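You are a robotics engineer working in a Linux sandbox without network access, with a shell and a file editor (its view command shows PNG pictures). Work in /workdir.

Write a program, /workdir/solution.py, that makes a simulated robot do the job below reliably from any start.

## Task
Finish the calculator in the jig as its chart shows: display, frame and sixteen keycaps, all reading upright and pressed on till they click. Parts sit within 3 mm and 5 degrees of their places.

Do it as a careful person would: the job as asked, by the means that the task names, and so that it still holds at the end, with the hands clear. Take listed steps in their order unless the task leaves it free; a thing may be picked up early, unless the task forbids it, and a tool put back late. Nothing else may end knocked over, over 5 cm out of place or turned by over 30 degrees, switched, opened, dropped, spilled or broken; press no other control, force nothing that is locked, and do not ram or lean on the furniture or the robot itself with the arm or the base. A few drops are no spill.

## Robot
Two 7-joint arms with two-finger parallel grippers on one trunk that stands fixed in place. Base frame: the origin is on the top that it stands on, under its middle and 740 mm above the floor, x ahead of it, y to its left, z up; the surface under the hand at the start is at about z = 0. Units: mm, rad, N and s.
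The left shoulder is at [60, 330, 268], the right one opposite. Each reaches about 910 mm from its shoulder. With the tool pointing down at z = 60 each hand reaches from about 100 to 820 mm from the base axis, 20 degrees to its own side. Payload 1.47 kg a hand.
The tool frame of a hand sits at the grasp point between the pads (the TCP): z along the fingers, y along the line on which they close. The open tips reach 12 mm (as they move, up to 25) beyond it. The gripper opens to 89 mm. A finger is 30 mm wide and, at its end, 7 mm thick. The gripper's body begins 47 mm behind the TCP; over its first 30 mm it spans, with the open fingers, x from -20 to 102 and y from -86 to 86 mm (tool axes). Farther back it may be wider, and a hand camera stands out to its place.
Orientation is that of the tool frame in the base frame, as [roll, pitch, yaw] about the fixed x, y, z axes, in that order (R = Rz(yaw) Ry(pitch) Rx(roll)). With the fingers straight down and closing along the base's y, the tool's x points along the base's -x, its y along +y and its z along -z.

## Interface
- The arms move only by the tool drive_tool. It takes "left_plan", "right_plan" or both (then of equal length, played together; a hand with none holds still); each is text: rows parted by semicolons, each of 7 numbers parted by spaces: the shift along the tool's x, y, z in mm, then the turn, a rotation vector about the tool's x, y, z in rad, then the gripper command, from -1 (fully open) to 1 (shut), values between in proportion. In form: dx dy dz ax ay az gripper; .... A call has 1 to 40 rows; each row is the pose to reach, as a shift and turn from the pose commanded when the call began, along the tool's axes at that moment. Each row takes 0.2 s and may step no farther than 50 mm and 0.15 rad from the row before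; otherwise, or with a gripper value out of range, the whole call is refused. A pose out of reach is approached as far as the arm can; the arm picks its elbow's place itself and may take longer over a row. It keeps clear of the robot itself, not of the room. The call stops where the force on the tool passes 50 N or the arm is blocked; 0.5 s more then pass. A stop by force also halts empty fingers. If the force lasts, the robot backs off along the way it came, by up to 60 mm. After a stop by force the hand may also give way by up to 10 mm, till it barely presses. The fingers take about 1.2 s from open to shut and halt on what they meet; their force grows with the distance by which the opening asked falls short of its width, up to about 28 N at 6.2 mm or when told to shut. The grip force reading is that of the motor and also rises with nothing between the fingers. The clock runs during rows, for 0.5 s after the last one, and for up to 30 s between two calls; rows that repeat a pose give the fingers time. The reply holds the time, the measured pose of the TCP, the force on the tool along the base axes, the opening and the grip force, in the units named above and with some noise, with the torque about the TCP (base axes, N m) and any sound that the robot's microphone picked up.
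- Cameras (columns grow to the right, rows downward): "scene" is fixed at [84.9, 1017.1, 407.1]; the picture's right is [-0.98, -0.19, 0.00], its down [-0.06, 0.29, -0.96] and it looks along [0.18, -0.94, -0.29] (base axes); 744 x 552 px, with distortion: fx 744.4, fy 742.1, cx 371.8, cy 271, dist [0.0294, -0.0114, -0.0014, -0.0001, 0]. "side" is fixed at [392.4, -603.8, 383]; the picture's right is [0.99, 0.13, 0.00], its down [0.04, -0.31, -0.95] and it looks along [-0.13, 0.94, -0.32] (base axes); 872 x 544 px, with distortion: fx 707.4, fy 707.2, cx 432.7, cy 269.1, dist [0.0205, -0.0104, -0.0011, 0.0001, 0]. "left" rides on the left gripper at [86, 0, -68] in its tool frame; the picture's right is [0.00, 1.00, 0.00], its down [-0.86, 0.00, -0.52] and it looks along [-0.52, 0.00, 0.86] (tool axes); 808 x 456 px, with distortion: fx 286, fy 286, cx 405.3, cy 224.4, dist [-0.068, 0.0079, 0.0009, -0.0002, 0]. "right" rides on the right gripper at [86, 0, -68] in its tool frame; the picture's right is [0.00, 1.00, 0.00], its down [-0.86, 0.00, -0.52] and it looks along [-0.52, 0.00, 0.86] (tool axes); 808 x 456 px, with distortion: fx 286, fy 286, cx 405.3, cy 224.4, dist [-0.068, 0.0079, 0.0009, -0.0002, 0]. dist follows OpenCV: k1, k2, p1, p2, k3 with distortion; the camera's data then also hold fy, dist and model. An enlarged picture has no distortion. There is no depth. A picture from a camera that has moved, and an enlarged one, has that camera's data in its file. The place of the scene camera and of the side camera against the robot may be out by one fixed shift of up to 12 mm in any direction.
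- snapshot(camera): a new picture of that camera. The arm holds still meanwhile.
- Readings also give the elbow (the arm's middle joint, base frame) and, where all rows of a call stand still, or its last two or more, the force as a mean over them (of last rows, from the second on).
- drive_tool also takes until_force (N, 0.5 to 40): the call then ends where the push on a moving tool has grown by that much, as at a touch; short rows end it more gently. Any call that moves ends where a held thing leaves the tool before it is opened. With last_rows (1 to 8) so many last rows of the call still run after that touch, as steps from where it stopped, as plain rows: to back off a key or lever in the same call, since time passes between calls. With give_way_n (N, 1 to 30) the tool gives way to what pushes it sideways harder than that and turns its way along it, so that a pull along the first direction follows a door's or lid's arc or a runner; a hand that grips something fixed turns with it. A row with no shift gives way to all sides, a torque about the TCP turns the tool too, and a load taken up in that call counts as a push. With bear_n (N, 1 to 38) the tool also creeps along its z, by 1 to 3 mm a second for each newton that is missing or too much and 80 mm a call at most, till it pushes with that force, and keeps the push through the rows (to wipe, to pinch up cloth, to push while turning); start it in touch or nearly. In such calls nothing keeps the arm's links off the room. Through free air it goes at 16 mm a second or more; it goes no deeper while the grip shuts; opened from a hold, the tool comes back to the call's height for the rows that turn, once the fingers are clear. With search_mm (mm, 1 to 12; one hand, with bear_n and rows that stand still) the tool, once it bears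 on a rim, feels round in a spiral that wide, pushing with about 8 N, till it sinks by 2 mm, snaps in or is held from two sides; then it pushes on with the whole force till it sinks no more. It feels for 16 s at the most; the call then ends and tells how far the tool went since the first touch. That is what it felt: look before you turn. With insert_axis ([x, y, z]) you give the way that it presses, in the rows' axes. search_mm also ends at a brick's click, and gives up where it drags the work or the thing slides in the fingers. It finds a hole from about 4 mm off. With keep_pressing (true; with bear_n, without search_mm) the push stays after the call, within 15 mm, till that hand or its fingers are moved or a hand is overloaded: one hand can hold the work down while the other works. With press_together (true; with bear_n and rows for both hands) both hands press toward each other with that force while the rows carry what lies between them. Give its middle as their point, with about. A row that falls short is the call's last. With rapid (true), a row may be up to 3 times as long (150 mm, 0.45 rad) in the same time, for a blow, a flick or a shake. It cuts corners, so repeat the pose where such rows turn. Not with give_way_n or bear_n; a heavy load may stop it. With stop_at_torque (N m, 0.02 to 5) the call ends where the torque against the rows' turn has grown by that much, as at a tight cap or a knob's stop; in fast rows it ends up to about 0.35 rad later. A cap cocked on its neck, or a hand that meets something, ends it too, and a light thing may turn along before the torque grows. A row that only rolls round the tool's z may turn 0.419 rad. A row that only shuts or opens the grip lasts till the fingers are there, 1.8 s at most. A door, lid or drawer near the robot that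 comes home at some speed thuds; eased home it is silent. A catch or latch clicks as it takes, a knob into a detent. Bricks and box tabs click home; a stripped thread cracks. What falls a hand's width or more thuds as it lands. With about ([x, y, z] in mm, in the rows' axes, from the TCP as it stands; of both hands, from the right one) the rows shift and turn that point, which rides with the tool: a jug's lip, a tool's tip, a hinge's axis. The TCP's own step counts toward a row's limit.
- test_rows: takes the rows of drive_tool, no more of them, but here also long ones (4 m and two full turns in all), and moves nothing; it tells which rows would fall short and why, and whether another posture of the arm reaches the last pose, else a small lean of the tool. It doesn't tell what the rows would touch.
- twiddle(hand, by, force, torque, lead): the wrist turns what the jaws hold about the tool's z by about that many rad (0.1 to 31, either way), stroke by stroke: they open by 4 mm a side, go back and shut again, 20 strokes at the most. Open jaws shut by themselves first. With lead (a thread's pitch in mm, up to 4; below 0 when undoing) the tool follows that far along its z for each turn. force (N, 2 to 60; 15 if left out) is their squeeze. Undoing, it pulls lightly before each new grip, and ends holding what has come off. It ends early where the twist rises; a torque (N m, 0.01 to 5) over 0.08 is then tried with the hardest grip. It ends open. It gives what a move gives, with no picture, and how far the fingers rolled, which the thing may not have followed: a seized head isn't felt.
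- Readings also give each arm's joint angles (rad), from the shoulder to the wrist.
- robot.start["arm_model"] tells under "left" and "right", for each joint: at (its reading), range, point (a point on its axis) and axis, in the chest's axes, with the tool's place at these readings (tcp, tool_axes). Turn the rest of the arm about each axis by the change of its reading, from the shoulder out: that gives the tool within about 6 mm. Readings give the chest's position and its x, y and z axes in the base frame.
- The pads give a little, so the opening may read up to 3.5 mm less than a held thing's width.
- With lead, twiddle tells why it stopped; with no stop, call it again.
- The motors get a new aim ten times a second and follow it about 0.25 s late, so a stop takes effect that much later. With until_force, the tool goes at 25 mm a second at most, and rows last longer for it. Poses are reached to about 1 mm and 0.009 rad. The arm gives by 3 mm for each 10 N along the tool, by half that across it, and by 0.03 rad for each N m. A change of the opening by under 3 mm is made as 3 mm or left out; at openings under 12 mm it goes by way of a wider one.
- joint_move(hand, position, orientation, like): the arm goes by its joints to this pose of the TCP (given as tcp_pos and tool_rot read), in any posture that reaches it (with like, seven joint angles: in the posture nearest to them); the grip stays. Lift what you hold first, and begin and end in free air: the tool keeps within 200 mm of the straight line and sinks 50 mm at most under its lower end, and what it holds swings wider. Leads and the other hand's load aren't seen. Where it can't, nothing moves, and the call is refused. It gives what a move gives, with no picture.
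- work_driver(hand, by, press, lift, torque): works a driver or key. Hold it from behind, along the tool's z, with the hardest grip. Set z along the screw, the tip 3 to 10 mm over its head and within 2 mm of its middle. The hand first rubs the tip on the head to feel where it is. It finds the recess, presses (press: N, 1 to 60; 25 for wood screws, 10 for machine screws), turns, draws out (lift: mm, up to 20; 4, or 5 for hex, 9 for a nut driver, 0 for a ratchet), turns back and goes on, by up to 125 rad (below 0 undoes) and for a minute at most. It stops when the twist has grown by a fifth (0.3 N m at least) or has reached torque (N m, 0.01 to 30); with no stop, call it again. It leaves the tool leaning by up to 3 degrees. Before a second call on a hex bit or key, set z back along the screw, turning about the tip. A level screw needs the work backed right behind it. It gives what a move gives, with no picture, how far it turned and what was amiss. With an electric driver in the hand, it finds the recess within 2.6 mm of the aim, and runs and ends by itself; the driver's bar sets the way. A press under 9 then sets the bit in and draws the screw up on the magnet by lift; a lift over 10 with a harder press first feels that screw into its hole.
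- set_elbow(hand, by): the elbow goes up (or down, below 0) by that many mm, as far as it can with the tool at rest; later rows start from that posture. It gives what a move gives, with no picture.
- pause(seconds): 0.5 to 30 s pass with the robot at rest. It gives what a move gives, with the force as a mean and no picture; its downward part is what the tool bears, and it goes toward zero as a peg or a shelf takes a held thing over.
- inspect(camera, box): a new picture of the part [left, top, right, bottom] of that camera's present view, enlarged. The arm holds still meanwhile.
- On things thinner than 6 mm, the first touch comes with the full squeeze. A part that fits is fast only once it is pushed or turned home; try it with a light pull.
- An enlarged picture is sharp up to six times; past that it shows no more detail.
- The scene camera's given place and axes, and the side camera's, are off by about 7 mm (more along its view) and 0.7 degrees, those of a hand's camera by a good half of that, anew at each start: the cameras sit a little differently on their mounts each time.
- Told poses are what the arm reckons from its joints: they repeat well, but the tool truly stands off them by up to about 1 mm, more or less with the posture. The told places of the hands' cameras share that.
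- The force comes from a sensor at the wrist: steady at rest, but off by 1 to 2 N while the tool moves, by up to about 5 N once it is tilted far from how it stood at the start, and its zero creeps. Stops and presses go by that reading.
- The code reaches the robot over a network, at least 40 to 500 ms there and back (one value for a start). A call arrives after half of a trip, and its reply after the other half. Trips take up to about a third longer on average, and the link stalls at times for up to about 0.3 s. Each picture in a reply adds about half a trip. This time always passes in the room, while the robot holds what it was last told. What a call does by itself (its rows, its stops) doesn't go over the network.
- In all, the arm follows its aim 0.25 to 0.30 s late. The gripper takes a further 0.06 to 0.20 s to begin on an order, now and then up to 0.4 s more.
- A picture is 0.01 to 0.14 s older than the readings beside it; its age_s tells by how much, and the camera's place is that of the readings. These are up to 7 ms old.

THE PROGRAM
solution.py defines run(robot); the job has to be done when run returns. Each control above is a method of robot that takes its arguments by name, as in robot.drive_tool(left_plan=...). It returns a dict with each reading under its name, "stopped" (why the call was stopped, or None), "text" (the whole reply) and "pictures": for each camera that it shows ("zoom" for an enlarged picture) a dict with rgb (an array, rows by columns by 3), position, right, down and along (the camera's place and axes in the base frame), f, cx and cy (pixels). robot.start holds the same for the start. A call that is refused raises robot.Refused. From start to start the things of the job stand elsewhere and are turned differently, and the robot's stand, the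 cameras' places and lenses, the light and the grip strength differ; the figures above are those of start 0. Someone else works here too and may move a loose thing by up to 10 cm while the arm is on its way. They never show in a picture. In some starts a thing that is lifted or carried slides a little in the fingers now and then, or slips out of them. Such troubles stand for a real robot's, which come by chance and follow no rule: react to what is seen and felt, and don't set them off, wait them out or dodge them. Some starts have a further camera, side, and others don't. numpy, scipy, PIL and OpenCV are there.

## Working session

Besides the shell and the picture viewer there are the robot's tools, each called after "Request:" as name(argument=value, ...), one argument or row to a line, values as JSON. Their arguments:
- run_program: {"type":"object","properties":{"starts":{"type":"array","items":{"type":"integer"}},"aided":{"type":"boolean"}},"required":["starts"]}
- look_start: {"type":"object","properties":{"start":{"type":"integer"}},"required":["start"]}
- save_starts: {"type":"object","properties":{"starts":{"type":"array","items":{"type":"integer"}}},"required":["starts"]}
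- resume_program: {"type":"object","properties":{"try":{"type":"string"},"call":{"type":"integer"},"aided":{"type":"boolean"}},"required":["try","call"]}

Start 0 reads:
time_s: 0.0
left_tcp_pos: [376.0, 489.9, 354.5]
left_tool_rot: [3.141, 0.0, -3.141]
left_ft_force: [0.0, 0.0, 0.0]
left_wrist_torque: [0.0, 0.0, 0.0]
left_width: 88.9
left_grip_force: 0.0
left_joint angles: [-0.899, -0.445, 0.332, 2.08, 0.141, 1.485, 2.531]
left_elbow: [23.0, 256.1, 553.9]
right_tcp_pos: [385.9, 67.5, 348.6]
right_tool_rot: [3.141, 0.0, -3.14]
right_ft_force: [0.0, 0.0, 0.0]
right_wrist_torque: [0.0, 0.0, 0.0]
right_width: 88.9
right_grip_force: 0.1
right_joint angles: [0.819, 0.127, 0.073, 1.543, -0.009, 1.471, -2.251]
right_elbow: [118.0, -262.0, 552.1]
chest position: [0.0, -0.0, 267.9]
chest axes: [[1.0, 0.0004, 0.0], [-0.0004, 1.0, 0.0], [0.0, 0.0, 1.0]]
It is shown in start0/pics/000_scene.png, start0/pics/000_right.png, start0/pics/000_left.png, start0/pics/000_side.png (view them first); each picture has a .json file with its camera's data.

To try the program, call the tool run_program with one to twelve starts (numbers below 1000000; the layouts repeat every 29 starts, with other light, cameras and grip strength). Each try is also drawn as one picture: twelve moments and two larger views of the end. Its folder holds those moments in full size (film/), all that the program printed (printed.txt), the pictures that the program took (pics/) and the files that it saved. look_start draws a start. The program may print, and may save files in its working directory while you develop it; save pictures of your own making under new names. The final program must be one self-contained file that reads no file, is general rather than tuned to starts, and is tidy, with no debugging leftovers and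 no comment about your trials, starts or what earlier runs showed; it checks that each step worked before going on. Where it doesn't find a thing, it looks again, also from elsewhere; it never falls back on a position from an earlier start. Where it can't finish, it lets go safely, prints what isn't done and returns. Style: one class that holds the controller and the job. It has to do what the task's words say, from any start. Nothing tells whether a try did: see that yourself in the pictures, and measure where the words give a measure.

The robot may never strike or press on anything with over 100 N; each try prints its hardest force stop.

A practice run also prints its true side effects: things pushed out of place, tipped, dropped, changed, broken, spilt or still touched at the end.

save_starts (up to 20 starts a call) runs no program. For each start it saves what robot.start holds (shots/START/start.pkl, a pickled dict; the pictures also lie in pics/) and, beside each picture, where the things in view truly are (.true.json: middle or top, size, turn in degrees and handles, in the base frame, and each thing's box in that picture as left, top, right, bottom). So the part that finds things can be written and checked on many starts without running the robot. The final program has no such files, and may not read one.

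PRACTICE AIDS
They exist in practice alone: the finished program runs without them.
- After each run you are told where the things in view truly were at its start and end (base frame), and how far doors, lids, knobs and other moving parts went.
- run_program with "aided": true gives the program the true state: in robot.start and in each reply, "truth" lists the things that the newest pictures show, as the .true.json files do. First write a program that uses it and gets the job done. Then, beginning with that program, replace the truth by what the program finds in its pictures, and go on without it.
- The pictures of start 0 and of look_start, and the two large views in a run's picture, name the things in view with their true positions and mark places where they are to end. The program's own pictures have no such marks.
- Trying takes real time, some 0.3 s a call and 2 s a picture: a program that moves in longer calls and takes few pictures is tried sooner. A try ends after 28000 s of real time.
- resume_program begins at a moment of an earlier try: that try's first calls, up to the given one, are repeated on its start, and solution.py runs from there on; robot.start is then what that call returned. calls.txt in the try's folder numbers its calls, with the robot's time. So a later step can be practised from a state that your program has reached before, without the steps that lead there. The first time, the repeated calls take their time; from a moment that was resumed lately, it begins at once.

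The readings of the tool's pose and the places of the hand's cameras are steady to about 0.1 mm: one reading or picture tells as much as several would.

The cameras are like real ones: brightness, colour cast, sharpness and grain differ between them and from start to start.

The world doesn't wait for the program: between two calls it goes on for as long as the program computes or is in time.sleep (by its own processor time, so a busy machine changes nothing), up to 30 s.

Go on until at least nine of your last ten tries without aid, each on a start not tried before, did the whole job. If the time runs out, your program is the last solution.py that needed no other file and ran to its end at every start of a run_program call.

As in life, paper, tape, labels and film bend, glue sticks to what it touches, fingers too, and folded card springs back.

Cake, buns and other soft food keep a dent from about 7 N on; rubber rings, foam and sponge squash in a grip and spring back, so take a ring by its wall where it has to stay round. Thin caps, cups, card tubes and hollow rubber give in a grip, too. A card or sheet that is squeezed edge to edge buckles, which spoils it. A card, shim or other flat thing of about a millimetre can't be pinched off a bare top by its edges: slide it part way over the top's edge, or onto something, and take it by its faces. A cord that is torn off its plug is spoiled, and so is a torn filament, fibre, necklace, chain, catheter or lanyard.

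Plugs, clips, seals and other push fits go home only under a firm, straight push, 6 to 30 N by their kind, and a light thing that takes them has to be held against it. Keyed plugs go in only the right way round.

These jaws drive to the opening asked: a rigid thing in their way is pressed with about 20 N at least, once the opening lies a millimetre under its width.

```bash
cd /workdir && ls -laR . | head -50 && cat start0/pics/*.json | head -200; nproc; free -g; python3 -c "import cv2, scipy, numpy; print(cv2.__version__, scipy.__version__, numpy.__version__)"
```

```text
.:
total 16
drwxr-xr-x  4 agent agent 4096 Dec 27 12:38 .
drwxr-xr-x 22 root  root  4096 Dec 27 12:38 ..
drwxr-xr-x  2 agent agent 4096 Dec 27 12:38 pics
drwxr-xr-x  3 agent agent 4096 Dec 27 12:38 start0

./pics:
total 8
drwxr-xr-x 2 agent agent 4096 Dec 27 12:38 .
drwxr-xr-x 4 agent agent 4096 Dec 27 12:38 ..

./start0:
total 12
drwxr-xr-x 3 agent agent 4096 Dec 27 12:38 .
drwxr-xr-x 4 agent agent 4096 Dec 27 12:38 ..
drwxr-xr-x 2 agent agent 4096 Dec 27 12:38 pics

./start0/pics:
total 2320
drwxr-xr-x 2 agent agent   4096 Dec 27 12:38 .
drwxr-xr-x 3 agent agent   4096 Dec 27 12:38 ..
-rw-r--r-- 1 agent agent    271 Jan  1  1970 000_left.json
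-rw-r--r-- 1 agent agent 526553 Jan  1  1970 000_left.png
-rw-r--r-- 1 agent agent    268 Jan  1  1970 000_right.json
-rw-r--r-- 1 agent agent 566812 Jan  1  1970 000_right.png
-rw-r--r-- 1 agent agent    275 Jan  1  1970 000_scene.json
-rw-r--r-- 1 agent agent 615220 Jan  1  1970 000_scene.png
-rw-r--r-- 1 agent agent    274 Jan  1  1970 000_side.json
-rw-r--r-- 1 agent agent 633932 Jan  1  1970 000_side.png
{"position": [289.2, 489.8, 422.2], "right": [-0.0012, 1.0, -0.0003], "down": [0.8554, 0.0011, 0.5181], "along": [0.5181, 0.0003, -0.8554], "f": 286.0, "cx": 405.3, "cy": 224.4, "fy": 286.0, "dist": [-0.068, 0.0079, 0.0009, -0.0002, 0], "model": "radial", "age_s": 0.046}{"position": [298.0, 67.7, 415.7], "right": [-0.0015, 1.0, -0.0009], "down": [0.8555, 0.0018, 0.5178], "along": [0.5178, -0.0, -0.8555], "f": 286.0, "cx": 405.3, "cy": 224.4, "fy": 286.0, "dist": [-0.068, 0.0079, 0.0009, -0.0002, 0], "model": "radial", "age_s": 0.019}{"position": [84.9, 1017.1, 407.1], "right": [-0.9821, -0.1885, 0.0], "down": [-0.0555, 0.289, -0.9557], "along": [0.1802, -0.9386, -0.2943], "f": 744.4, "cx": 371.8, "cy": 271.0, "fy": 742.1, "dist": [0.0294, -0.0114, -0.0014, -0.0001, 0], "model": "radial", "age_s": 0.028}{"position": [392.4, -603.8, 383.0], "right": [0.9911, 0.1334, 0.0], "down": [0.0424, -0.3149, -0.9482], "along": [-0.1265, 0.9397, -0.3177], "f": 707.4, "cx": 432.7, "cy": 269.1, "fy": 707.2, "dist": [0.0205, -0.0104, -0.0011, 0.0001, 0], "model": "radial", "age_s": 0.039}2
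               total        used        free      shared  buff/cache   available
Mem:               3           0           3           0           0           3
Swap:              0           0           0
4.12.0 1.16.1 2.3.5
```

View /workdir/start0/pics/000_scene.png

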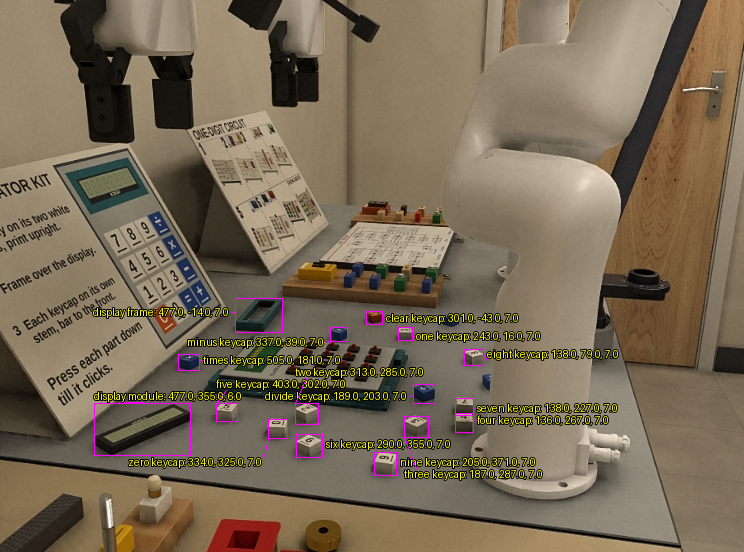

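View /workdir/start0/pics/000_right.png

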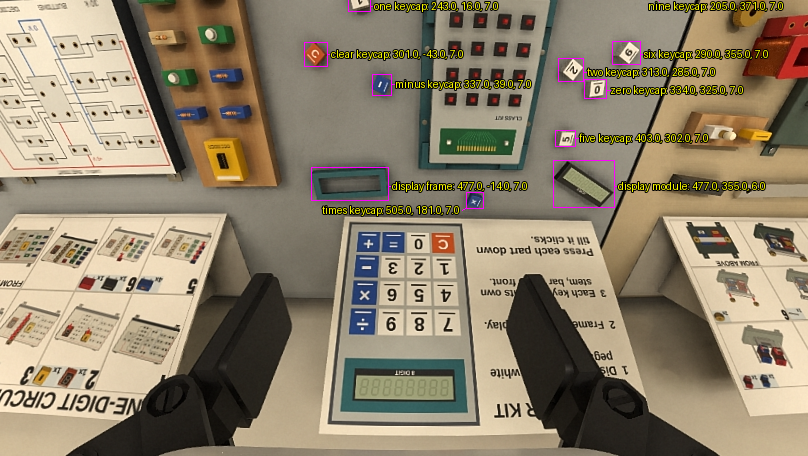

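View /workdir/start0/pics/000_left.png

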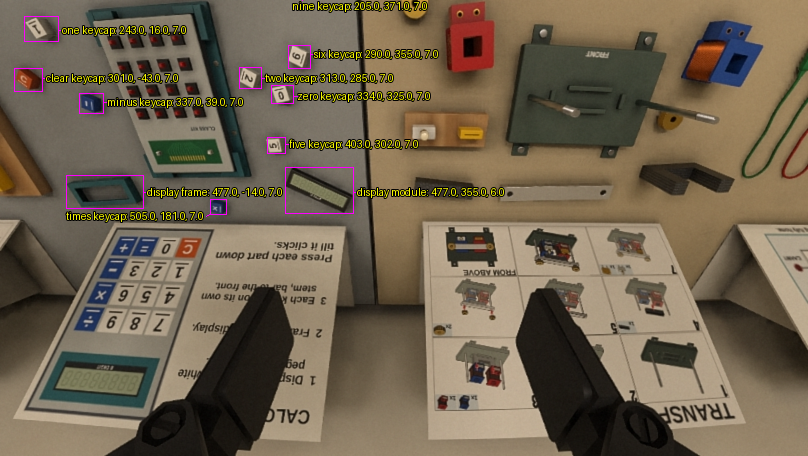

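View /workdir/start0/pics/000_side.png

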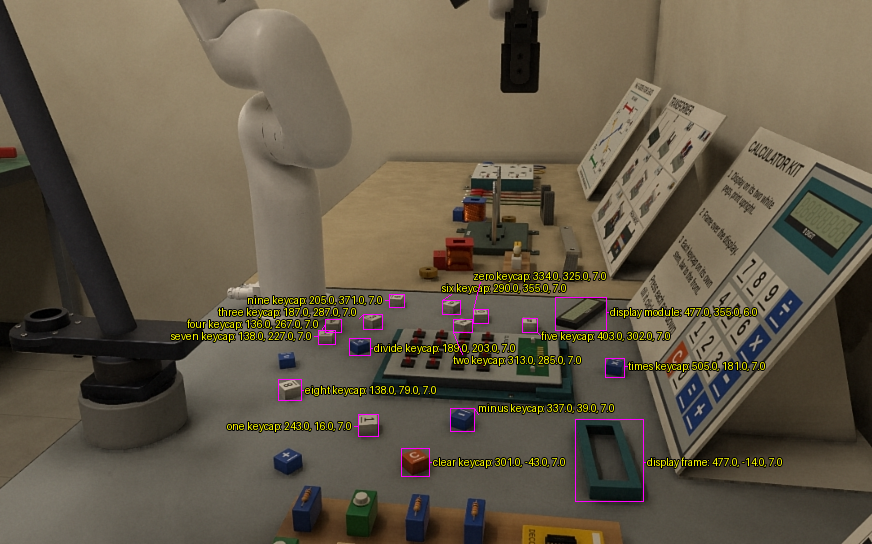

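Request:
save_starts(
  starts=[0,1,2,3,4,5,6,7,8,9,10,11,12,13,14,15,16,17,18,19],
)

```text
shots/0: start.pkl, pics/000_scene.true.json, pics/000_right.true.json, pics/000_left.true.json, pics/000_side.true.json
shots/1: start.pkl, pics/000_scene.true.json, pics/000_right.true.json, pics/000_left.true.json, pics/000_side.true.json
shots/2: start.pkl, pics/000_scene.true.json, pics/000_right.true.json, pics/000_left.true.json, pics/000_side.true.json
shots/3: start.pkl, pics/000_scene.true.json, pics/000_right.true.json, pics/000_left.true.json, pics/000_side.true.json
shots/4: start.pkl, pics/000_scene.true.json, pics/000_right.true.json, pics/000_left.true.json, pics/000_side.true.json
shots/5: start.pkl, pics/000_scene.true.json, pics/000_right.true.json, pics/000_left.true.json, pics/000_side.true.json
shots/6: start.pkl, pics/000_scene.true.json, pics/000_right.true.json, pics/000_left.true.json, pics/000_side.true.json
shots/7: start.pkl, pics/000_scene.true.json, pics/000_right.true.json, pics/000_left.true.json, pics/000_side.true.json
shots/8: start.pkl, pics/000_scene.true.json, pics/000_right.true.json, pics/000_left.true.json, pics/000_side.true.json
shots/9: start.pkl, pics/000_scene.true.json, pics/000_right.true.json, pics/000_left.true.json, pics/000_side.true.json
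shots/10: start.pkl, pics/000_scene.true.json, pics/000_right.true.json, pics/000_left.true.json, pics/000_side.true.json
shots/11: start.pkl, pics/000_scene.true.json, pics/000_right.true.json, pics/000_left.true.json, pics/000_side.true.json
shots/12: start.pkl, pics/000_scene.true.json, pics/000_right.true.json, pics/000_left.true.json, pics/000_side.true.json
shots/13: start.pkl, pics/000_scene.true.json, pics/000_right.true.json, pics/000_left.true.json, pics/000_side.true.json
shots/14: start.pkl, pics/000_scene.true.json, pics/000_right.true.json, pics/000_left.true.json, pics/000_side.true.json
shots/15: start.pkl, pics/000_scene.true.json, pics/000_right.true.json, pics/000_left.true.json, pics/000_side.true.json
shots/16: start.pkl, pics/000_scene.true.json, pics/000_right.true.json, pics/000_left.true.json, pics/000_side.true.json
shots/17: start.pkl, pics/000_scene.true.json, pics/000_right.true.json, pics/000_left.true.json, pics/000_side.true.json
shots/18: start.pkl, pics/000_scene.true.json, pics/000_right.true.json, pics/000_left.true.json, pics/000_side.true.json
shots/19: start.pkl, pics/000_scene.true.json, pics/000_right.true.json, pics/000_left.true.json, pics/000_side.true.json
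```

Request:
look_start(
  start=1,
)

```text
time_s: 0.0
left_tcp_pos: [68.1, 730.3, 277.9]
left_tool_rot: [-3.142, 0.0, -3.141]
left_ft_force: [0.0, 0.0, 0.0]
left_wrist_torque: [0.0, 0.0, 0.0]
left_width: 88.7
left_grip_force: 0.0
left_joint angles: [-1.461, -0.26, -0.08, 2.168, -0.023, 1.234, 1.611]
left_elbow: [53.1, 305.9, 565.1]
right_tcp_pos: [461.6, 32.0, 263.5]
right_tool_rot: [-3.142, 0.0, -3.141]
right_ft_force: [0.0, 0.0, 0.0]
right_wrist_torque: [0.0, 0.0, 0.0]
right_width: 88.7
right_grip_force: 0.1
right_joint angles: [0.606, 0.222, 0.143, 1.665, -0.033, 1.258, -2.386]
right_elbow: [150.0, -258.1, 541.8]
chest position: [0.0, -0.1, 268.1]
chest axes: [[1.0, 0.0, 0.0], [0.0, 1.0, 0.0], [0.0, 0.0, 1.0]]
pictures: runs/002_start1/pics/000_scene.png, runs/002_start1/pics/000_right.png, runs/002_start1/pics/000_left.png, runs/002_start1/pics/000_side.png
```

```bash
cd /workdir && ls shots/0 shots/0/pics && python3 -c "
import pickle,json
s=pickle.load(open('shots/0/start.pkl','rb'))
for k,v in s.items():
    if k=='pictures':
        for c,p in v.items():
            print(c,{kk:(vv if kk!='rgb' else vv.shape) for kk,vv in p.items()})
    else: print(k,repr(v))
"; cat shots/0/pics/000_side.true.json
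```

```text
shots/0:
pics
start.pkl

shots/0/pics:
000_left.json
000_left.png
000_left.true.json
000_right.json
000_right.png
000_right.true.json
000_scene.json
000_scene.png
000_scene.true.json
000_side.json
000_side.png
000_side.true.json
stopped None
text 'time_s: 0.0\nleft_tcp_pos: [376.0, 489.9, 354.5]\nleft_tool_rot: [3.141, 0.0, -3.141]\nleft_ft_force: [0.0, 0.0, 0.0]\nleft_wrist_torque: [0.0, 0.0, 0.0]\nleft_width: 88.9\nleft_grip_force: 0.0\nleft_joint angles: [-0.899, -0.445, 0.332, 2.08, 0.141, 1.485, 2.531]\nleft_elbow: [23.0, 256.1, 553.9]\nright_tcp_pos: [385.9, 67.5, 348.6]\nright_tool_rot: [3.141, 0.0, -3.14]\nright_ft_force: [0.0, 0.0, 0.0]\nright_wrist_torque: [0.0, 0.0, 0.0]\nright_width: 88.9\nright_grip_force: 0.1\nright_joint angles: [0.819, 0.127, 0.073, 1.543, -0.009, 1.471, -2.251]\nright_elbow: [118.0, -262.0, 552.1]\nchest position: [0.0, -0.0, 267.9]\nchest axes: [[1.0, 0.0004, 0.0], [-0.0004, 1.0, 0.0], [0.0, 0.0, 1.0]]'
time_s 0.0
left_tcp_pos [376.0, 489.9, 354.5]
left_tool_rot [3.141, 0.0, -3.141]
left_ft_force [0.0, 0.0, 0.0]
left_wrist_torque [0.0, 0.0, 0.0]
left_width 88.9
left_grip_force 0.0
left_joint angles [-0.899, -0.445, 0.332, 2.08, 0.141, 1.485, 2.531]
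left_elbow [23.0, 256.1, 553.9]
right_tcp_pos [385.9, 67.5, 348.6]
right_tool_rot [3.141, 0.0, -3.14]
right_ft_force [0.0, 0.0, 0.0]
right_wrist_torque [0.0, 0.0, 0.0]
right_width 88.9
right_grip_force 0.1
right_joint angles [0.819, 0.127, 0.073, 1.543, -0.009, 1.471, -2.251]
right_elbow [118.0, -262.0, 552.1]
chest position [0.0, -0.0, 267.9]
chest axes [[1.0, 0.0004, 0.0], [-0.0004, 1.0, 0.0], [0.0, 0.0, 1.0]]
scene {'position': array([  84.9, 1017.1,  407.1]), 'right': array([-0.9821, -0.1885,  0.    ]), 'down': array([-0.0555,  0.289 , -0.9557]), 'along': array([ 0.1802, -0.9386, -0.2943]), 'f': 744.4, 'cx': 371.8, 'cy': 271.0, 'fy': 742.1, 'dist': array([ 0.0294, -0.0114, -0.0014, -0.0001,  0.    ]), 'model': 'radial', 'age_s': 0.028, 'rgb': (552, 744, 3)}
right {'position': array([298. ,  67.7, 415.7]), 'right': array([-1.5e-03,  1.0e+00, -9.0e-04]), 'down': array([0.8555, 0.0018, 0.5178]), 'along': array([ 0.5178, -0.    , -0.8555]), 'f': 286.0, 'cx': 405.3, 'cy': 224.4, 'fy': 286.0, 'dist': array([-0.068 ,  0.0079,  0.0009, -0.0002,  0.    ]), 'model': 'radial', 'age_s': 0.019, 'rgb': (456, 808, 3)}
left {'position': array([289.2, 489.8, 422.2]), 'right': array([-1.2e-03,  1.0e+00, -3.0e-04]), 'down': array([0.8554, 0.0011, 0.5181]), 'along': array([ 5.181e-01,  3.000e-04, -8.554e-01]), 'f': 286.0, 'cx': 405.3, 'cy': 224.4, 'fy': 286.0, 'dist': array([-0.068 ,  0.0079,  0.0009, -0.0002,  0.    ]), 'model': 'radial', 'age_s': 0.046, 'rgb': (456, 808, 3)}
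side {'position': array([ 392.4, -603.8,  383. ]), 'right': array([0.9911, 0.1334, 0.    ]), 'down': array([ 0.0424, -0.3149, -0.9482]), 'along': array([-0.1265,  0.9397, -0.3177]), 'f': 707.4, 'cx': 432.7, 'cy': 269.1, 'fy': 707.2, 'dist': array([ 0.0205, -0.0104, -0.0011,  0.0001,  0.    ]), 'model': 'radial', 'age_s': 0.039, 'rgb': (544, 872, 3)}
arm_model {'left': {'at': [-0.89919, -0.44558, 0.33109, 2.08096, 0.14067, 1.48493, 2.53143], 'range': [[-3.05433, 3.05433], [-2.02458, 2.05949], [-3.05433, 3.05433], [-0.05236, 3.15905], [-3.05433, 3.05433], [-1.65806, 3.10669], [-3.05433, 3.05433]], 'point': [[60.0, 330.0, 0.0], [60.0, 330.0, 0.0], [-18.6, 231.1, 264.4], [22.7, 255.6, 285.8], [313.9, 446.0, 333.2], [313.9, 446.0, 333.2], [376.2, 489.7, 236.2]], 'axis': [[0.0, 0.0, -1.0], [-0.7829, 0.6222, 0.0], [0.2682, 0.3374, -0.9023], [-0.5578, 0.818, 0.1401], [-0.8164, -0.5712, 0.0849], [-0.5733, 0.8194, 0.0004], [-0.0004, -0.0007, 1.0]], 'slides': [False, False, False, False, False, False, False], 'tcp': [376.2, 489.8, 86.4], 'tool_axes': [[-1.0, -0.0003, -0.0004], [-0.0003, 1.0, 0.0007], [0.0004, 0.0007, -1.0]]}, 'right': {'at': [0.81786, 0.12741, 0.07243, 1.54235, -0.00908, 1.47166, -2.25165], 'range': [[-3.05433, 3.05433], [-2.02458, 2.05949], [-3.05433, 3.05433], [-0.05236, 3.15905], [-3.05433, 3.05433], [-1.65806, 3.10669], [-3.05433, 3.05433]], 'point': [[60.0, -330.0, 0.0], [60.0, -330.0, 0.0], [85.5, -302.8, 290.7], [118.2, -262.3, 284.0], [337.9, 8.2, 327.4], [337.9, 8.2, 327.4], [385.7, 67.3, 230.4]], 'axis': [[0.0, 0.0, 1.0], [-0.7297, 0.6838, 0.0], [0.0869, 0.0928, 0.9919], [-0.7769, 0.6296, 0.0092], [0.6259, 0.7737, -0.0985], [-0.7775, 0.6289, 0.0002], [0.0001, 0.0005, -1.0]], 'slides': [False, False, False, False, False, False, False], 'tcp': [385.7, 67.4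, 80.6], 'tool_axes': [[-1.0, -0.0006, -0.0001], [-0.0006, 1.0, 0.0005], [0.0001, 0.0005, -1.0]]}}
{"time_s": 0.0, "things": [{"name": "display module", "centre": [477.0, 355.0, 6.0], "size": [100.0, 32.0, 11.0], "yaw": 62.0, "tilt": 0, "foot_top_z": [0.0, 11.0], "box": [555, 297, 606, 330]}, {"name": "display frame", "centre": [477.0, -14.0, 7.0], "size": [112.0, 44.0, 14.0], "yaw": -87.0, "tilt": 0, "foot_top_z": [0.0, 14.0], "box": [575, 419, 643, 501]}, {"name": "seven keycap", "centre": [138.0, 227.0, 7.0], "size": [19.0, 19.0, 13.0], "yaw": 8.0, "tilt": 0, "foot_top_z": [0.0, 13.0], "box": [318, 330, 335, 344]}, {"name": "eight keycap", "centre": [138.0, 79.0, 7.0], "size": [19.0, 19.0, 13.0], "yaw": 131.0, "tilt": 0, "foot_top_z": [0.0, 13.0], "box": [278, 379, 301, 400]}, {"name": "nine keycap", "centre": [205.0, 371.0, 7.0], "size": [19.0, 19.0, 13.0], "yaw": -93.0, "tilt": 0, "foot_top_z": [0.0, 13.0], "box": [389, 294, 404, 307]}, {"name": "divide keycap", "centre": [189.0, 203.0, 7.0], "size": [19.0, 19.0, 13.0], "yaw": -43.0, "tilt": 0, "foot_top_z": [0.0, 13.0], "box": [349, 338, 370, 355]}, {"name": "four keycap", "centre": [136.0, 267.0, 7.0], "size": [19.0, 19.0, 13.0], "yaw": -174.0, "tilt": 0, "foot_top_z": [0.0, 13.0], "box": [325, 319, 341, 332]}, {"name": "five keycap", "centre": [403.0, 302.0, 7.0], "size": [19.0, 19.0, 13.0], "yaw": -178.0, "tilt": 0, "foot_top_z": [0.0, 13.0], "box": [522, 318, 537, 332]}, {"name": "six keycap", "centre": [290.0, 355.0, 7.0], "size": [19.0, 19.0, 13.0], "yaw": 154.0, "tilt": 0, "foot_top_z": [0.0, 13.0], "box": [442, 300, 460, 314]}, {"name": "times keycap", "centre": [505.0, 181.0, 7.0], "size": [19.0, 19.0, 13.0], "yaw": 163.0, "tilt": 0, "foot_top_z": [0.0, 13.0], "box": [605, 358, 624, 377]}, {"name": "one keycap",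 "centre": [243.0, 16.0, 7.0], "size": [19.0, 19.0, 13.0], "yaw": -77.0, "tilt": 0, "foot_top_z": [0.0, 13.0], "box": [358, 414, 378, 436]}, {"name": "two keycap", "centre": [313.0, 285.0, 7.0], "size": [19.0, 19.0, 13.0], "yaw": -30.0, "tilt": 0, "foot_top_z": [0.0, 13.0], "box": [453, 319, 472, 332]}, {"name": "three keycap", "centre": [187.0, 287.0, 7.0], "size": [19.0, 19.0, 13.0], "yaw": -32.0, "tilt": 0, "foot_top_z": [0.0, 13.0], "box": [363, 314, 382, 329]}, {"name": "minus keycap", "centre": [337.0, 39.0, 7.0], "size": [19.0, 19.0, 13.0], "yaw": 155.0, "tilt": 0, "foot_top_z": [0.0, 13.0], "box": [450, 408, 474, 431]}, {"name": "clear keycap", "centre": [301.0, -43.0, 7.0], "size": [19.0, 19.0, 13.0], "yaw": 42.0, "tilt": 0, "foot_top_z": [0.0, 13.0], "box": [401, 448, 429, 476]}, {"name": "zero keycap", "centre": [334.0, 325.0, 7.0], "size": [19.0, 19.0, 13.0], "yaw": -80.0, "tilt": 0, "foot_top_z": [0.0, 13.0], "box": [473, 309, 488, 323]}]}
```

View /workdir/runs/002_start1/pics/000_side.png

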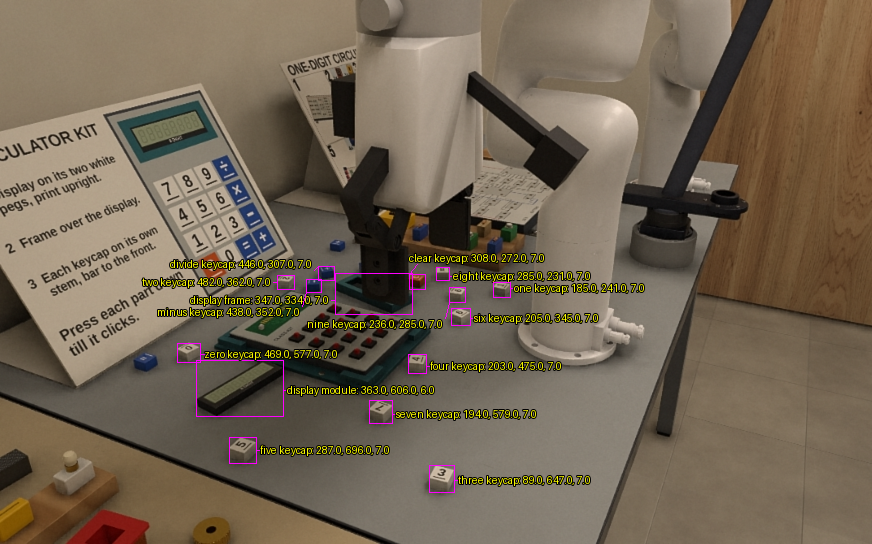

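View /workdir/runs/002_start1/pics/000_right.png

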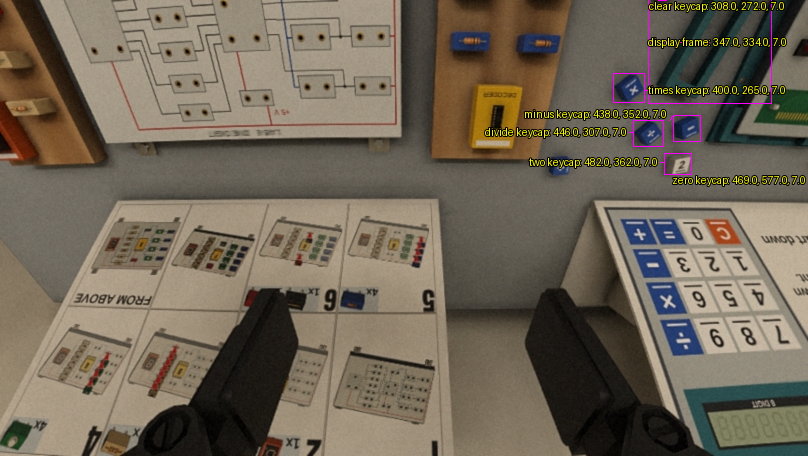

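Request:
save_starts(
  starts=[20,21,22,23,24,25,26,27,28,29,30,31,32,33,34,35,36,37,38,39],
)

```text
shots/20: start.pkl, pics/000_scene.true.json, pics/000_right.true.json, pics/000_left.true.json, pics/000_side.true.json
shots/21: start.pkl, pics/000_scene.true.json, pics/000_right.true.json, pics/000_left.true.json, pics/000_side.true.json
shots/22: start.pkl, pics/000_scene.true.json, pics/000_right.true.json, pics/000_left.true.json, pics/000_side.true.json
shots/23: start.pkl, pics/000_scene.true.json, pics/000_right.true.json, pics/000_left.true.json, pics/000_side.true.json
shots/24: start.pkl, pics/000_scene.true.json, pics/000_right.true.json, pics/000_left.true.json, pics/000_side.true.json
shots/25: start.pkl, pics/000_scene.true.json, pics/000_right.true.json, pics/000_left.true.json, pics/000_side.true.json
shots/26: start.pkl, pics/000_scene.true.json, pics/000_right.true.json, pics/000_left.true.json, pics/000_side.true.json
shots/27: start.pkl, pics/000_scene.true.json, pics/000_right.true.json, pics/000_left.true.json, pics/000_side.true.json
shots/28: start.pkl, pics/000_scene.true.json, pics/000_right.true.json, pics/000_left.true.json, pics/000_side.true.json
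shots/29: start.pkl, pics/000_scene.true.json, pics/000_right.true.json, pics/000_left.true.json, pics/000_side.true.json
shots/30: start.pkl, pics/000_scene.true.json, pics/000_right.true.json, pics/000_left.true.json, pics/000_side.true.json
shots/31: start.pkl, pics/000_scene.true.json, pics/000_right.true.json, pics/000_left.true.json, pics/000_side.true.json
shots/32: start.pkl, pics/000_scene.true.json, pics/000_right.true.json, pics/000_left.true.json, pics/000_side.true.json
shots/33: start.pkl, pics/000_scene.true.json, pics/000_right.true.json, pics/000_left.true.json, pics/000_side.true.json
shots/34: start.pkl, pics/000_scene.true.json, pics/000_right.true.json, pics/000_left.true.json, pics/000_side.true.json
shots/35: start.pkl, pics/000_scene.true.json, pics/000_right.true.json, pics/000_left.true.json, pics/000_side.true.json
shots/36: start.pkl, pics/000_scene.true.json, pics/000_right.true.json, pics/000_left.true.json, pics/000_side.true.json
shots/37: start.pkl, pics/000_scene.true.json, pics/000_right.true.json, pics/000_left.true.json, pics/000_side.true.json
shots/38: start.pkl, pics/000_scene.true.json, pics/000_right.true.json, pics/000_left.true.json, pics/000_side.true.json
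shots/39: start.pkl, pics/000_scene.true.json, pics/000_right.true.json, pics/000_left.true.json, pics/000_side.true.json
```

```bash
cd /workdir && cat > ov.py <<'E'
import pickle,json,glob,numpy as np
for i in range(40):
    s=pickle.load(open(f'shots/{i}/start.pkl','rb'))
    th={}
    for f in glob.glob(f'shots/{i}/pics/*.true.json'):
        for t in json.load(open(f))['things']: th[t['name']]=t
    P=np.array([t['centre'] for t in th.values()])
    print(i,list(s['pictures']),len(th),'L',s['left_tcp_pos'],'R',s['right_tcp_pos'],'x',P[:,0].min(),P[:,0].max(),'y',P[:,1].min(),P[:,1].max(),'z',P[:,2].min(),P[:,2].max(), set(t['tilt'] for t in th.values()), set(tuple(t['size']) for t in th.values()))
    for n in th:
        if 'keycap' not in n and 'display' not in n: print('   ',th[n])
E
python3 ov.py
```

```text
0 ['scene', 'right', 'left', 'side'] 16 L [376.0, 489.9, 354.5] R [385.9, 67.5, 348.6] x 136.0 505.0 y -43.0 371.0 z 6.0 7.0 {0} {(19.0, 19.0, 13.0), (112.0, 44.0, 14.0), (100.0, 32.0, 11.0)}
1 ['scene', 'right', 'left', 'side'] 16 L [68.1, 730.3, 277.9] R [461.6, 32.0, 263.5] x 89.0 482.0 y 231.0 696.0 z 6.0 7.0 {0} {(19.0, 19.0, 13.0), (112.0, 44.0, 14.0), (100.0, 32.0, 11.0)}
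2 ['scene', 'right', 'left', 'side'] 16 L [68.4, 730.4, 276.0] R [462.5, 8.5, 330.5] x 112.0 486.0 y 212.0 731.0 z 6.0 7.0 {0} {(19.0, 19.0, 13.0), (112.0, 44.0, 14.0), (100.0, 32.0, 11.0)}
3 ['scene', 'right', 'left', 'side'] 16 L [68.1, 730.6, 278.3] R [384.6, 73.9, 304.2] x 36.0 492.0 y 210.0 663.0 z 6.0 7.0 {0} {(19.0, 19.0, 13.0), (112.0, 44.0, 14.0), (100.0, 32.0, 11.0)}
4 ['scene', 'right', 'left', 'side'] 16 L [344.0, 505.4, 349.8] R [462.2, 16.5, 315.7] x 54.0 438.0 y -110.0 315.0 z 6.0 7.0 {0} {(19.0, 19.0, 13.0), (112.0, 44.0, 14.0), (100.0, 32.0, 11.0)}
5 ['scene', 'right', 'left', 'side'] 16 L [68.5, 730.5, 316.1] R [462.4, 28.4, 249.7] x 123.0 491.0 y 156.0 594.0 z 6.0 7.0 {0} {(19.0, 19.0, 13.0), (112.0, 44.0, 14.0), (100.0, 32.0, 11.0)}
6 ['scene', 'right', 'left', 'side'] 16 L [329.6, 420.2, 353.8] R [386.0, 64.9, 342.9] x 114.0 480.0 y 29.0 528.0 z 6.0 7.0 {0} {(19.0, 19.0, 13.0), (112.0, 44.0, 14.0), (100.0, 32.0, 11.0)}
7 ['scene', 'right', 'left', 'side'] 16 L [335.1, 415.8, 346.4] R [462.7, 6.4, 245.1] x 77.0 430.0 y -102.0 376.0 z 6.0 7.0 {0} {(19.0, 19.0, 13.0), (112.0, 44.0, 14.0), (100.0, 32.0, 11.0)}
8 ['scene', 'right', 'left', 'side'] 16 L [500.2, 438.7, 292.9] R [388.8, -42.4, 290.5] x 80.0 419.0 y -123.0 378.0 z 6.0 7.0 {0} {(19.0, 19.0, 13.0), (112.0, 44.0, 14.0), (100.0, 32.0, 11.0)}
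9 ['scene', 'right', 'left', 'side'] 16 L [69.4, 730.3, 290.8] R [516.9, 16.2, 273.4] x 138.0 500.0 y 282.0 700.0 z 6.0 7.0 {0} {(19.0, 19.0, 13.0), (112.0, 44.0, 14.0), (100.0, 32.0, 11.0)}
10 ['scene', 'right', 'left', 'side'] 16 L [427.0, 477.9, 275.3] R [461.2, 41.1, 263.4] x 65.0 547.0 y -80.0 381.0 z 6.0 7.0 {0} {(19.0, 19.0, 13.0), (112.0, 44.0, 14.0), (100.0, 32.0, 11.0)}
11 ['scene', 'right', 'left', 'side'] 16 L [374.5, 520.0, 310.4] R [390.1, 41.9, 288.7] x 100.0 492.0 y -49.0 388.0 z 6.0 7.0 {0} {(19.0, 19.0, 13.0), (112.0, 44.0, 14.0), (100.0, 32.0, 11.0)}
12 ['scene', 'right', 'left', 'side'] 16 L [342.8, 409.0, 353.9] R [387.1, 56.4, 313.5] x 57.0 443.0 y -78.0 323.0 z 6.0 7.0 {0} {(19.0, 19.0, 13.0), (112.0, 44.0, 14.0), (100.0, 32.0, 11.0)}
13 ['scene', 'right', 'left', 'side'] 16 L [373.7, 483.0, 334.4] R [388.6, 50.5, 305.8] x 112.0 553.0 y -107.0 369.0 z 6.0 7.0 {0} {(19.0, 19.0, 13.0), (112.0, 44.0, 14.0), (100.0, 32.0, 11.0)}
14 ['scene', 'right', 'left', 'side'] 16 L [389.0, 465.1, 349.4] R [389.7, 39.9, 347.1] x 87.0 475.0 y -86.0 374.0 z 6.0 7.0 {0} {(19.0, 19.0, 13.0), (112.0, 44.0, 14.0), (100.0, 32.0, 11.0)}
15 ['scene', 'right', 'left', 'side'] 16 L [382.6, 526.6, 317.5] R [385.2, 70.3, 326.2] x 109.0 489.0 y 40.0 462.0 z 6.0 7.0 {0} {(19.0, 19.0, 13.0), (112.0, 44.0, 14.0), (100.0, 32.0, 11.0)}
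16 ['scene', 'right', 'left', 'side'] 16 L [403.3, 498.3, 319.0] R [462.2, 25.9, 244.2] x 67.0 446.0 y 6.0 473.0 z 6.0 7.0 {0} {(19.0, 19.0, 13.0), (112.0, 44.0, 14.0), (100.0, 32.0, 11.0)}
17 ['scene', 'right', 'left', 'side'] 16 L [412.1, 490.8, 258.5] R [460.4, 49.2, 276.3] x 90.0 494.0 y -58.0 398.0 z 6.0 7.0 {0} {(19.0, 19.0, 13.0), (112.0, 44.0, 14.0), (100.0, 32.0, 11.0)}
18 ['scene', 'right', 'left', 'side'] 16 L [346.6, 402.9, 330.0] R [461.5, 36.8, 248.5] x 108.0 576.0 y 32.0 443.0 z 6.0 7.0 {0} {(19.0, 19.0, 13.0), (112.0, 44.0, 14.0), (100.0, 32.0, 11.0)}
19 ['scene', 'right', 'left', 'side'] 16 L [369.7, 445.4, 308.4] R [462.5, 11.9, 247.2] x 66.0 485.0 y -66.0 397.0 z 6.0 7.0 {0} {(19.0, 19.0, 13.0), (112.0, 44.0, 14.0), (100.0, 32.0, 11.0)}
20 ['scene', 'right', 'left', 'side'] 16 L [425.8, 478.8, 246.7] R [456.8, 73.9, 265.1] x 66.0 433.0 y -109.0 335.0 z 6.0 7.0 {0} {(19.0, 19.0, 13.0), (112.0, 44.0, 14.0), (100.0, 32.0, 11.0)}
21 ['scene', 'right', 'left', 'side'] 16 L [68.3, 730.2, 302.5] R [460.8, 40.4, 273.5] x 114.0 474.0 y 67.0 531.0 z 6.0 7.0 {0} {(19.0, 19.0, 13.0), (112.0, 44.0, 14.0), (100.0, 32.0, 11.0)}
22 ['scene', 'right', 'left', 'side'] 16 L [343.0, 311.0, 352.6] R [388.8, -48.2, 324.8] x 113.0 547.0 y -114.0 344.0 z 6.0 7.0 {0} {(19.0, 19.0, 13.0), (112.0, 44.0, 14.0), (100.0, 32.0, 11.0)}
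23 ['scene', 'right', 'left', 'side'] 16 L [420.1, 484.0, 245.0] R [515.2, 6.6, 305.5] x 97.0 492.0 y -63.0 389.0 z 6.0 7.0 {0} {(19.0, 19.0, 13.0), (112.0, 44.0, 14.0), (100.0, 32.0, 11.0)}
24 ['scene', 'right', 'left', 'side'] 16 L [68.0, 731.0, 353.7] R [389.5, 41.0, 282.2] x 104.0 473.0 y 184.0 619.0 z 6.0 7.0 {0} {(19.0, 19.0, 13.0), (112.0, 44.0, 14.0), (100.0, 32.0, 11.0)}
25 ['scene', 'right', 'left', 'side'] 16 L [67.6, 730.5, 278.8] R [455.5, 79.8, 291.4] x 91.0 548.0 y 101.0 599.0 z 6.0 7.0 {0} {(19.0, 19.0, 13.0), (112.0, 44.0, 14.0), (100.0, 32.0, 11.0)}
26 ['scene', 'right', 'left', 'side'] 16 L [327.3, 421.7, 353.7] R [386.7, 62.9, 349.1] x 81.0 483.0 y -35.0 361.0 z 6.0 7.0 {0} {(19.0, 19.0, 13.0), (112.0, 44.0, 14.0), (100.0, 32.0, 11.0)}
27 ['scene', 'right', 'left', 'side'] 16 L [342.9, 310.4, 350.2] R [460.3, 48.7, 257.9] x 31.0 437.0 y -141.0 341.0 z 6.0 7.0 {0} {(19.0, 19.0, 13.0), (112.0, 44.0, 14.0), (100.0, 32.0, 11.0)}
28 ['scene', 'right', 'left', 'side'] 16 L [68.2, 730.3, 316.5] R [462.6, 2.9, 353.9] x 109.0 508.0 y 212.0 685.0 z 6.0 7.0 {0} {(19.0, 19.0, 13.0), (112.0, 44.0, 14.0), (100.0, 32.0, 11.0)}
29 ['scene', 'right', 'left', 'side'] 16 L [347.0, 387.0, 348.6] R [384.2, 76.7, 341.5] x 136.0 505.0 y -43.0 371.0 z 6.0 7.0 {0} {(19.0, 19.0, 13.0), (112.0, 44.0, 14.0), (100.0, 32.0, 11.0)}
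30 ['scene', 'right', 'left', 'side'] 16 L [67.2, 730.4, 354.0] R [455.2, 85.3, 296.8] x 89.0 481.0 y 231.0 696.0 z 6.0 7.0 {0} {(19.0, 19.0, 13.0), (112.0, 44.0, 14.0), (100.0, 32.0, 11.0)}
31 ['scene', 'right', 'left', 'side'] 16 L [68.5, 730.3, 353.9] R [462.8, 21.2, 298.0] x 112.0 486.0 y 212.0 731.0 z 6.0 7.0 {0} {(19.0, 19.0, 13.0), (112.0, 44.0, 14.0), (100.0, 32.0, 11.0)}
32 ['scene', 'right', 'left', 'side'] 16 L [67.9, 730.6, 276.0] R [389.3, 39.6, 294.8] x 36.0 492.0 y 210.0 663.0 z 6.0 7.0 {0} {(19.0, 19.0, 13.0), (112.0, 44.0, 14.0), (100.0, 32.0, 11.0)}
33 ['scene', 'right', 'left', 'side'] 16 L [405.4, 496.3, 259.4] R [462.8, -1.6, 314.6] x 54.0 438.0 y -110.0 315.0 z 6.0 7.0 {0} {(19.0, 19.0, 13.0), (112.0, 44.0, 14.0), (100.0, 32.0, 11.0)}
34 ['scene', 'right', 'left', 'side'] 16 L [68.2, 730.3, 331.8] R [462.3, 20.0, 338.2] x 76.0 491.0 y 156.0 594.0 z 6.0 7.0 {0} {(19.0, 19.0, 13.0), (112.0, 44.0, 14.0), (100.0, 32.0, 11.0)}
35 ['scene', 'right', 'left', 'side'] 16 L [401.3, 439.4, 274.2] R [385.5, 67.1, 296.9] x 72.0 480.0 y 29.0 528.0 z 6.0 7.0 {0} {(19.0, 19.0, 13.0), (112.0, 44.0, 14.0), (100.0, 32.0, 11.0)}
36 ['scene', 'right', 'left', 'side'] 16 L [418.6, 432.0, 250.1] R [462.9, 8.3, 274.8] x 77.0 430.0 y -103.0 376.0 z 6.0 7.0 {0} {(19.0, 19.0, 13.0), (112.0, 44.0, 14.0), (100.0, 32.0, 11.0)}
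37 ['scene', 'right', 'left', 'side'] 16 L [358.7, 395.7, 320.5] R [506.8, -15.4, 315.3] x 80.0 419.0 y -123.0 378.0 z 6.0 7.0 {0} {(19.0, 19.0, 13.0), (112.0, 44.0, 14.0), (100.0, 32.0, 11.0)}
38 ['scene', 'right', 'left', 'side'] 16 L [67.7, 730.4, 299.9] R [389.4, 41.4, 352.4] x 138.0 500.0 y 283.0 700.0 z 6.0 7.0 {0} {(19.0, 19.0, 13.0), (112.0, 44.0, 14.0), (100.0, 32.0, 11.0)}
39 ['scene', 'right', 'left', 'side'] 16 L [327.9, 459.1, 354.0] R [384.2, 75.4, 302.6] x 65.0 547.0 y -80.0 381.0 z 6.0 7.0 {0} {(19.0, 19.0, 13.0), (112.0, 44.0, 14.0), (100.0, 32.0, 11.0)}
```

```bash
cd /workdir && cat > mont.py <<'E'
import pickle,cv2,numpy as np,sys
cam=sys.argv[1]; ids=list(map(int,sys.argv[3:])); 
ims=[]
for i in ids:
    s=pickle.load(open(f'shots/{i}/start.pkl','rb'))
    im=s['pictures'][cam]['rgb'][:,:,::-1].copy()
    im=cv2.resize(im,(600,int(600*im.shape[0]/im.shape[1])),interpolation=cv2.INTER_AREA)
    cv2.putText(im,str(i),(5,20),0,0.7,(0,255,255),2)
    ims.append(im)
h=max(i.shape[0] for i in ims)
ims=[np.pad(i,((0,h-i.shape[0]),(0,0),(0,0))) for i in ims]
while len(ims)%3: ims.append(ims[0]*0)
cv2.imwrite(sys.argv[2],np.vstack([np.hstack(ims[k:k+3]) for k in range(0,len(ims),3)]))
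E
python3 mont.py scene pics/m1.png 2 3 4 5 6 7 8 9 10; python3 mont.py right pics/m2.png 2 3 4 5 6 7 8 9 10 11 12 13; python3 - <<'E'
import pickle,json,glob,numpy as np
for i in range(3):
    for f in glob.glob(f'shots/{i}/pics/*.true.json'):
        print(f,[t['name'] for t in json.load(open(f))['things']])
E
```

```text
shots/0/pics/000_side.true.json ['display module', 'display frame', 'seven keycap', 'eight keycap', 'nine keycap', 'divide keycap', 'four keycap', 'five keycap', 'six keycap', 'times keycap', 'one keycap', 'two keycap', 'three keycap', 'minus keycap', 'clear keycap', 'zero keycap']
shots/0/pics/000_scene.true.json ['display module', 'display frame', 'seven keycap', 'eight keycap', 'nine keycap', 'divide keycap', 'four keycap', 'five keycap', 'six keycap', 'times keycap', 'one keycap', 'two keycap', 'three keycap', 'minus keycap', 'clear keycap', 'zero keycap']
shots/0/pics/000_right.true.json ['display module', 'display frame', 'seven keycap', 'eight keycap', 'nine keycap', 'divide keycap', 'four keycap', 'five keycap', 'six keycap', 'times keycap', 'one keycap', 'two keycap', 'three keycap', 'minus keycap', 'clear keycap', 'zero keycap']
shots/0/pics/000_left.true.json ['display module', 'display frame', 'seven keycap', 'eight keycap', 'nine keycap', 'divide keycap', 'four keycap', 'five keycap', 'six keycap', 'times keycap', 'one keycap', 'two keycap', 'three keycap', 'minus keycap', 'clear keycap', 'zero keycap']
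shots/1/pics/000_side.true.json ['display module', 'display frame', 'seven keycap', 'eight keycap', 'nine keycap', 'divide keycap', 'four keycap', 'five keycap', 'six keycap', 'times keycap', 'one keycap', 'two keycap', 'three keycap', 'minus keycap', 'clear keycap', 'zero keycap']
shots/1/pics/000_scene.true.json ['display module', 'display frame', 'seven keycap', 'eight keycap', 'nine keycap', 'divide keycap', 'four keycap', 'five keycap', 'six keycap', 'times keycap', 'one keycap', 'two keycap', 'three keycap', 'minus keycap', 'clear keycap', 'zero keycap']
shots/1/pics/000_right.true.json ['display module', 'display frame', 'seven keycap', 'eight keycap', 'nine keycap', 'divide keycap', 'four keycap', 'five keycap', 'six keycap', 'times keycap', 'one keycap', 'two keycap', 'three keycap', 'minus keycap', 'clear keycap', 'zero keycap']
shots/1/pics/000_left.true.json ['display module', 'display frame', 'seven keycap', 'eight keycap', 'nine keycap', 'divide keycap', 'four keycap', 'five keycap', 'six keycap', 'times keycap', 'one keycap', 'two keycap', 'three keycap', 'minus keycap', 'clear keycap', 'zero keycap']
shots/2/pics/000_side.true.json ['display module', 'display frame', 'seven keycap', 'eight keycap', 'nine keycap', 'divide keycap', 'four keycap', 'five keycap', 'six keycap', 'times keycap', 'one keycap', 'two keycap', 'three keycap', 'minus keycap', 'clear keycap', 'zero keycap']
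shots/2/pics/000_scene.true.json ['display module', 'display frame', 'seven keycap', 'eight keycap', 'nine keycap', 'divide keycap', 'four keycap', 'five keycap', 'six keycap', 'times keycap', 'one keycap', 'two keycap', 'three keycap', 'minus keycap', 'clear keycap', 'zero keycap']
shots/2/pics/000_right.true.json ['display module', 'display frame', 'seven keycap', 'eight keycap', 'nine keycap', 'divide keycap', 'four keycap', 'five keycap', 'six keycap', 'times keycap', 'one keycap', 'two keycap', 'three keycap', 'minus keycap', 'clear keycap', 'zero keycap']
shots/2/pics/000_left.true.json ['display module', 'display frame', 'seven keycap', 'eight keycap', 'nine keycap', 'divide keycap', 'four keycap', 'five keycap', 'six keycap', 'times keycap', 'one keycap', 'two keycap', 'three keycap', 'minus keycap', 'clear keycap', 'zero keycap']
```

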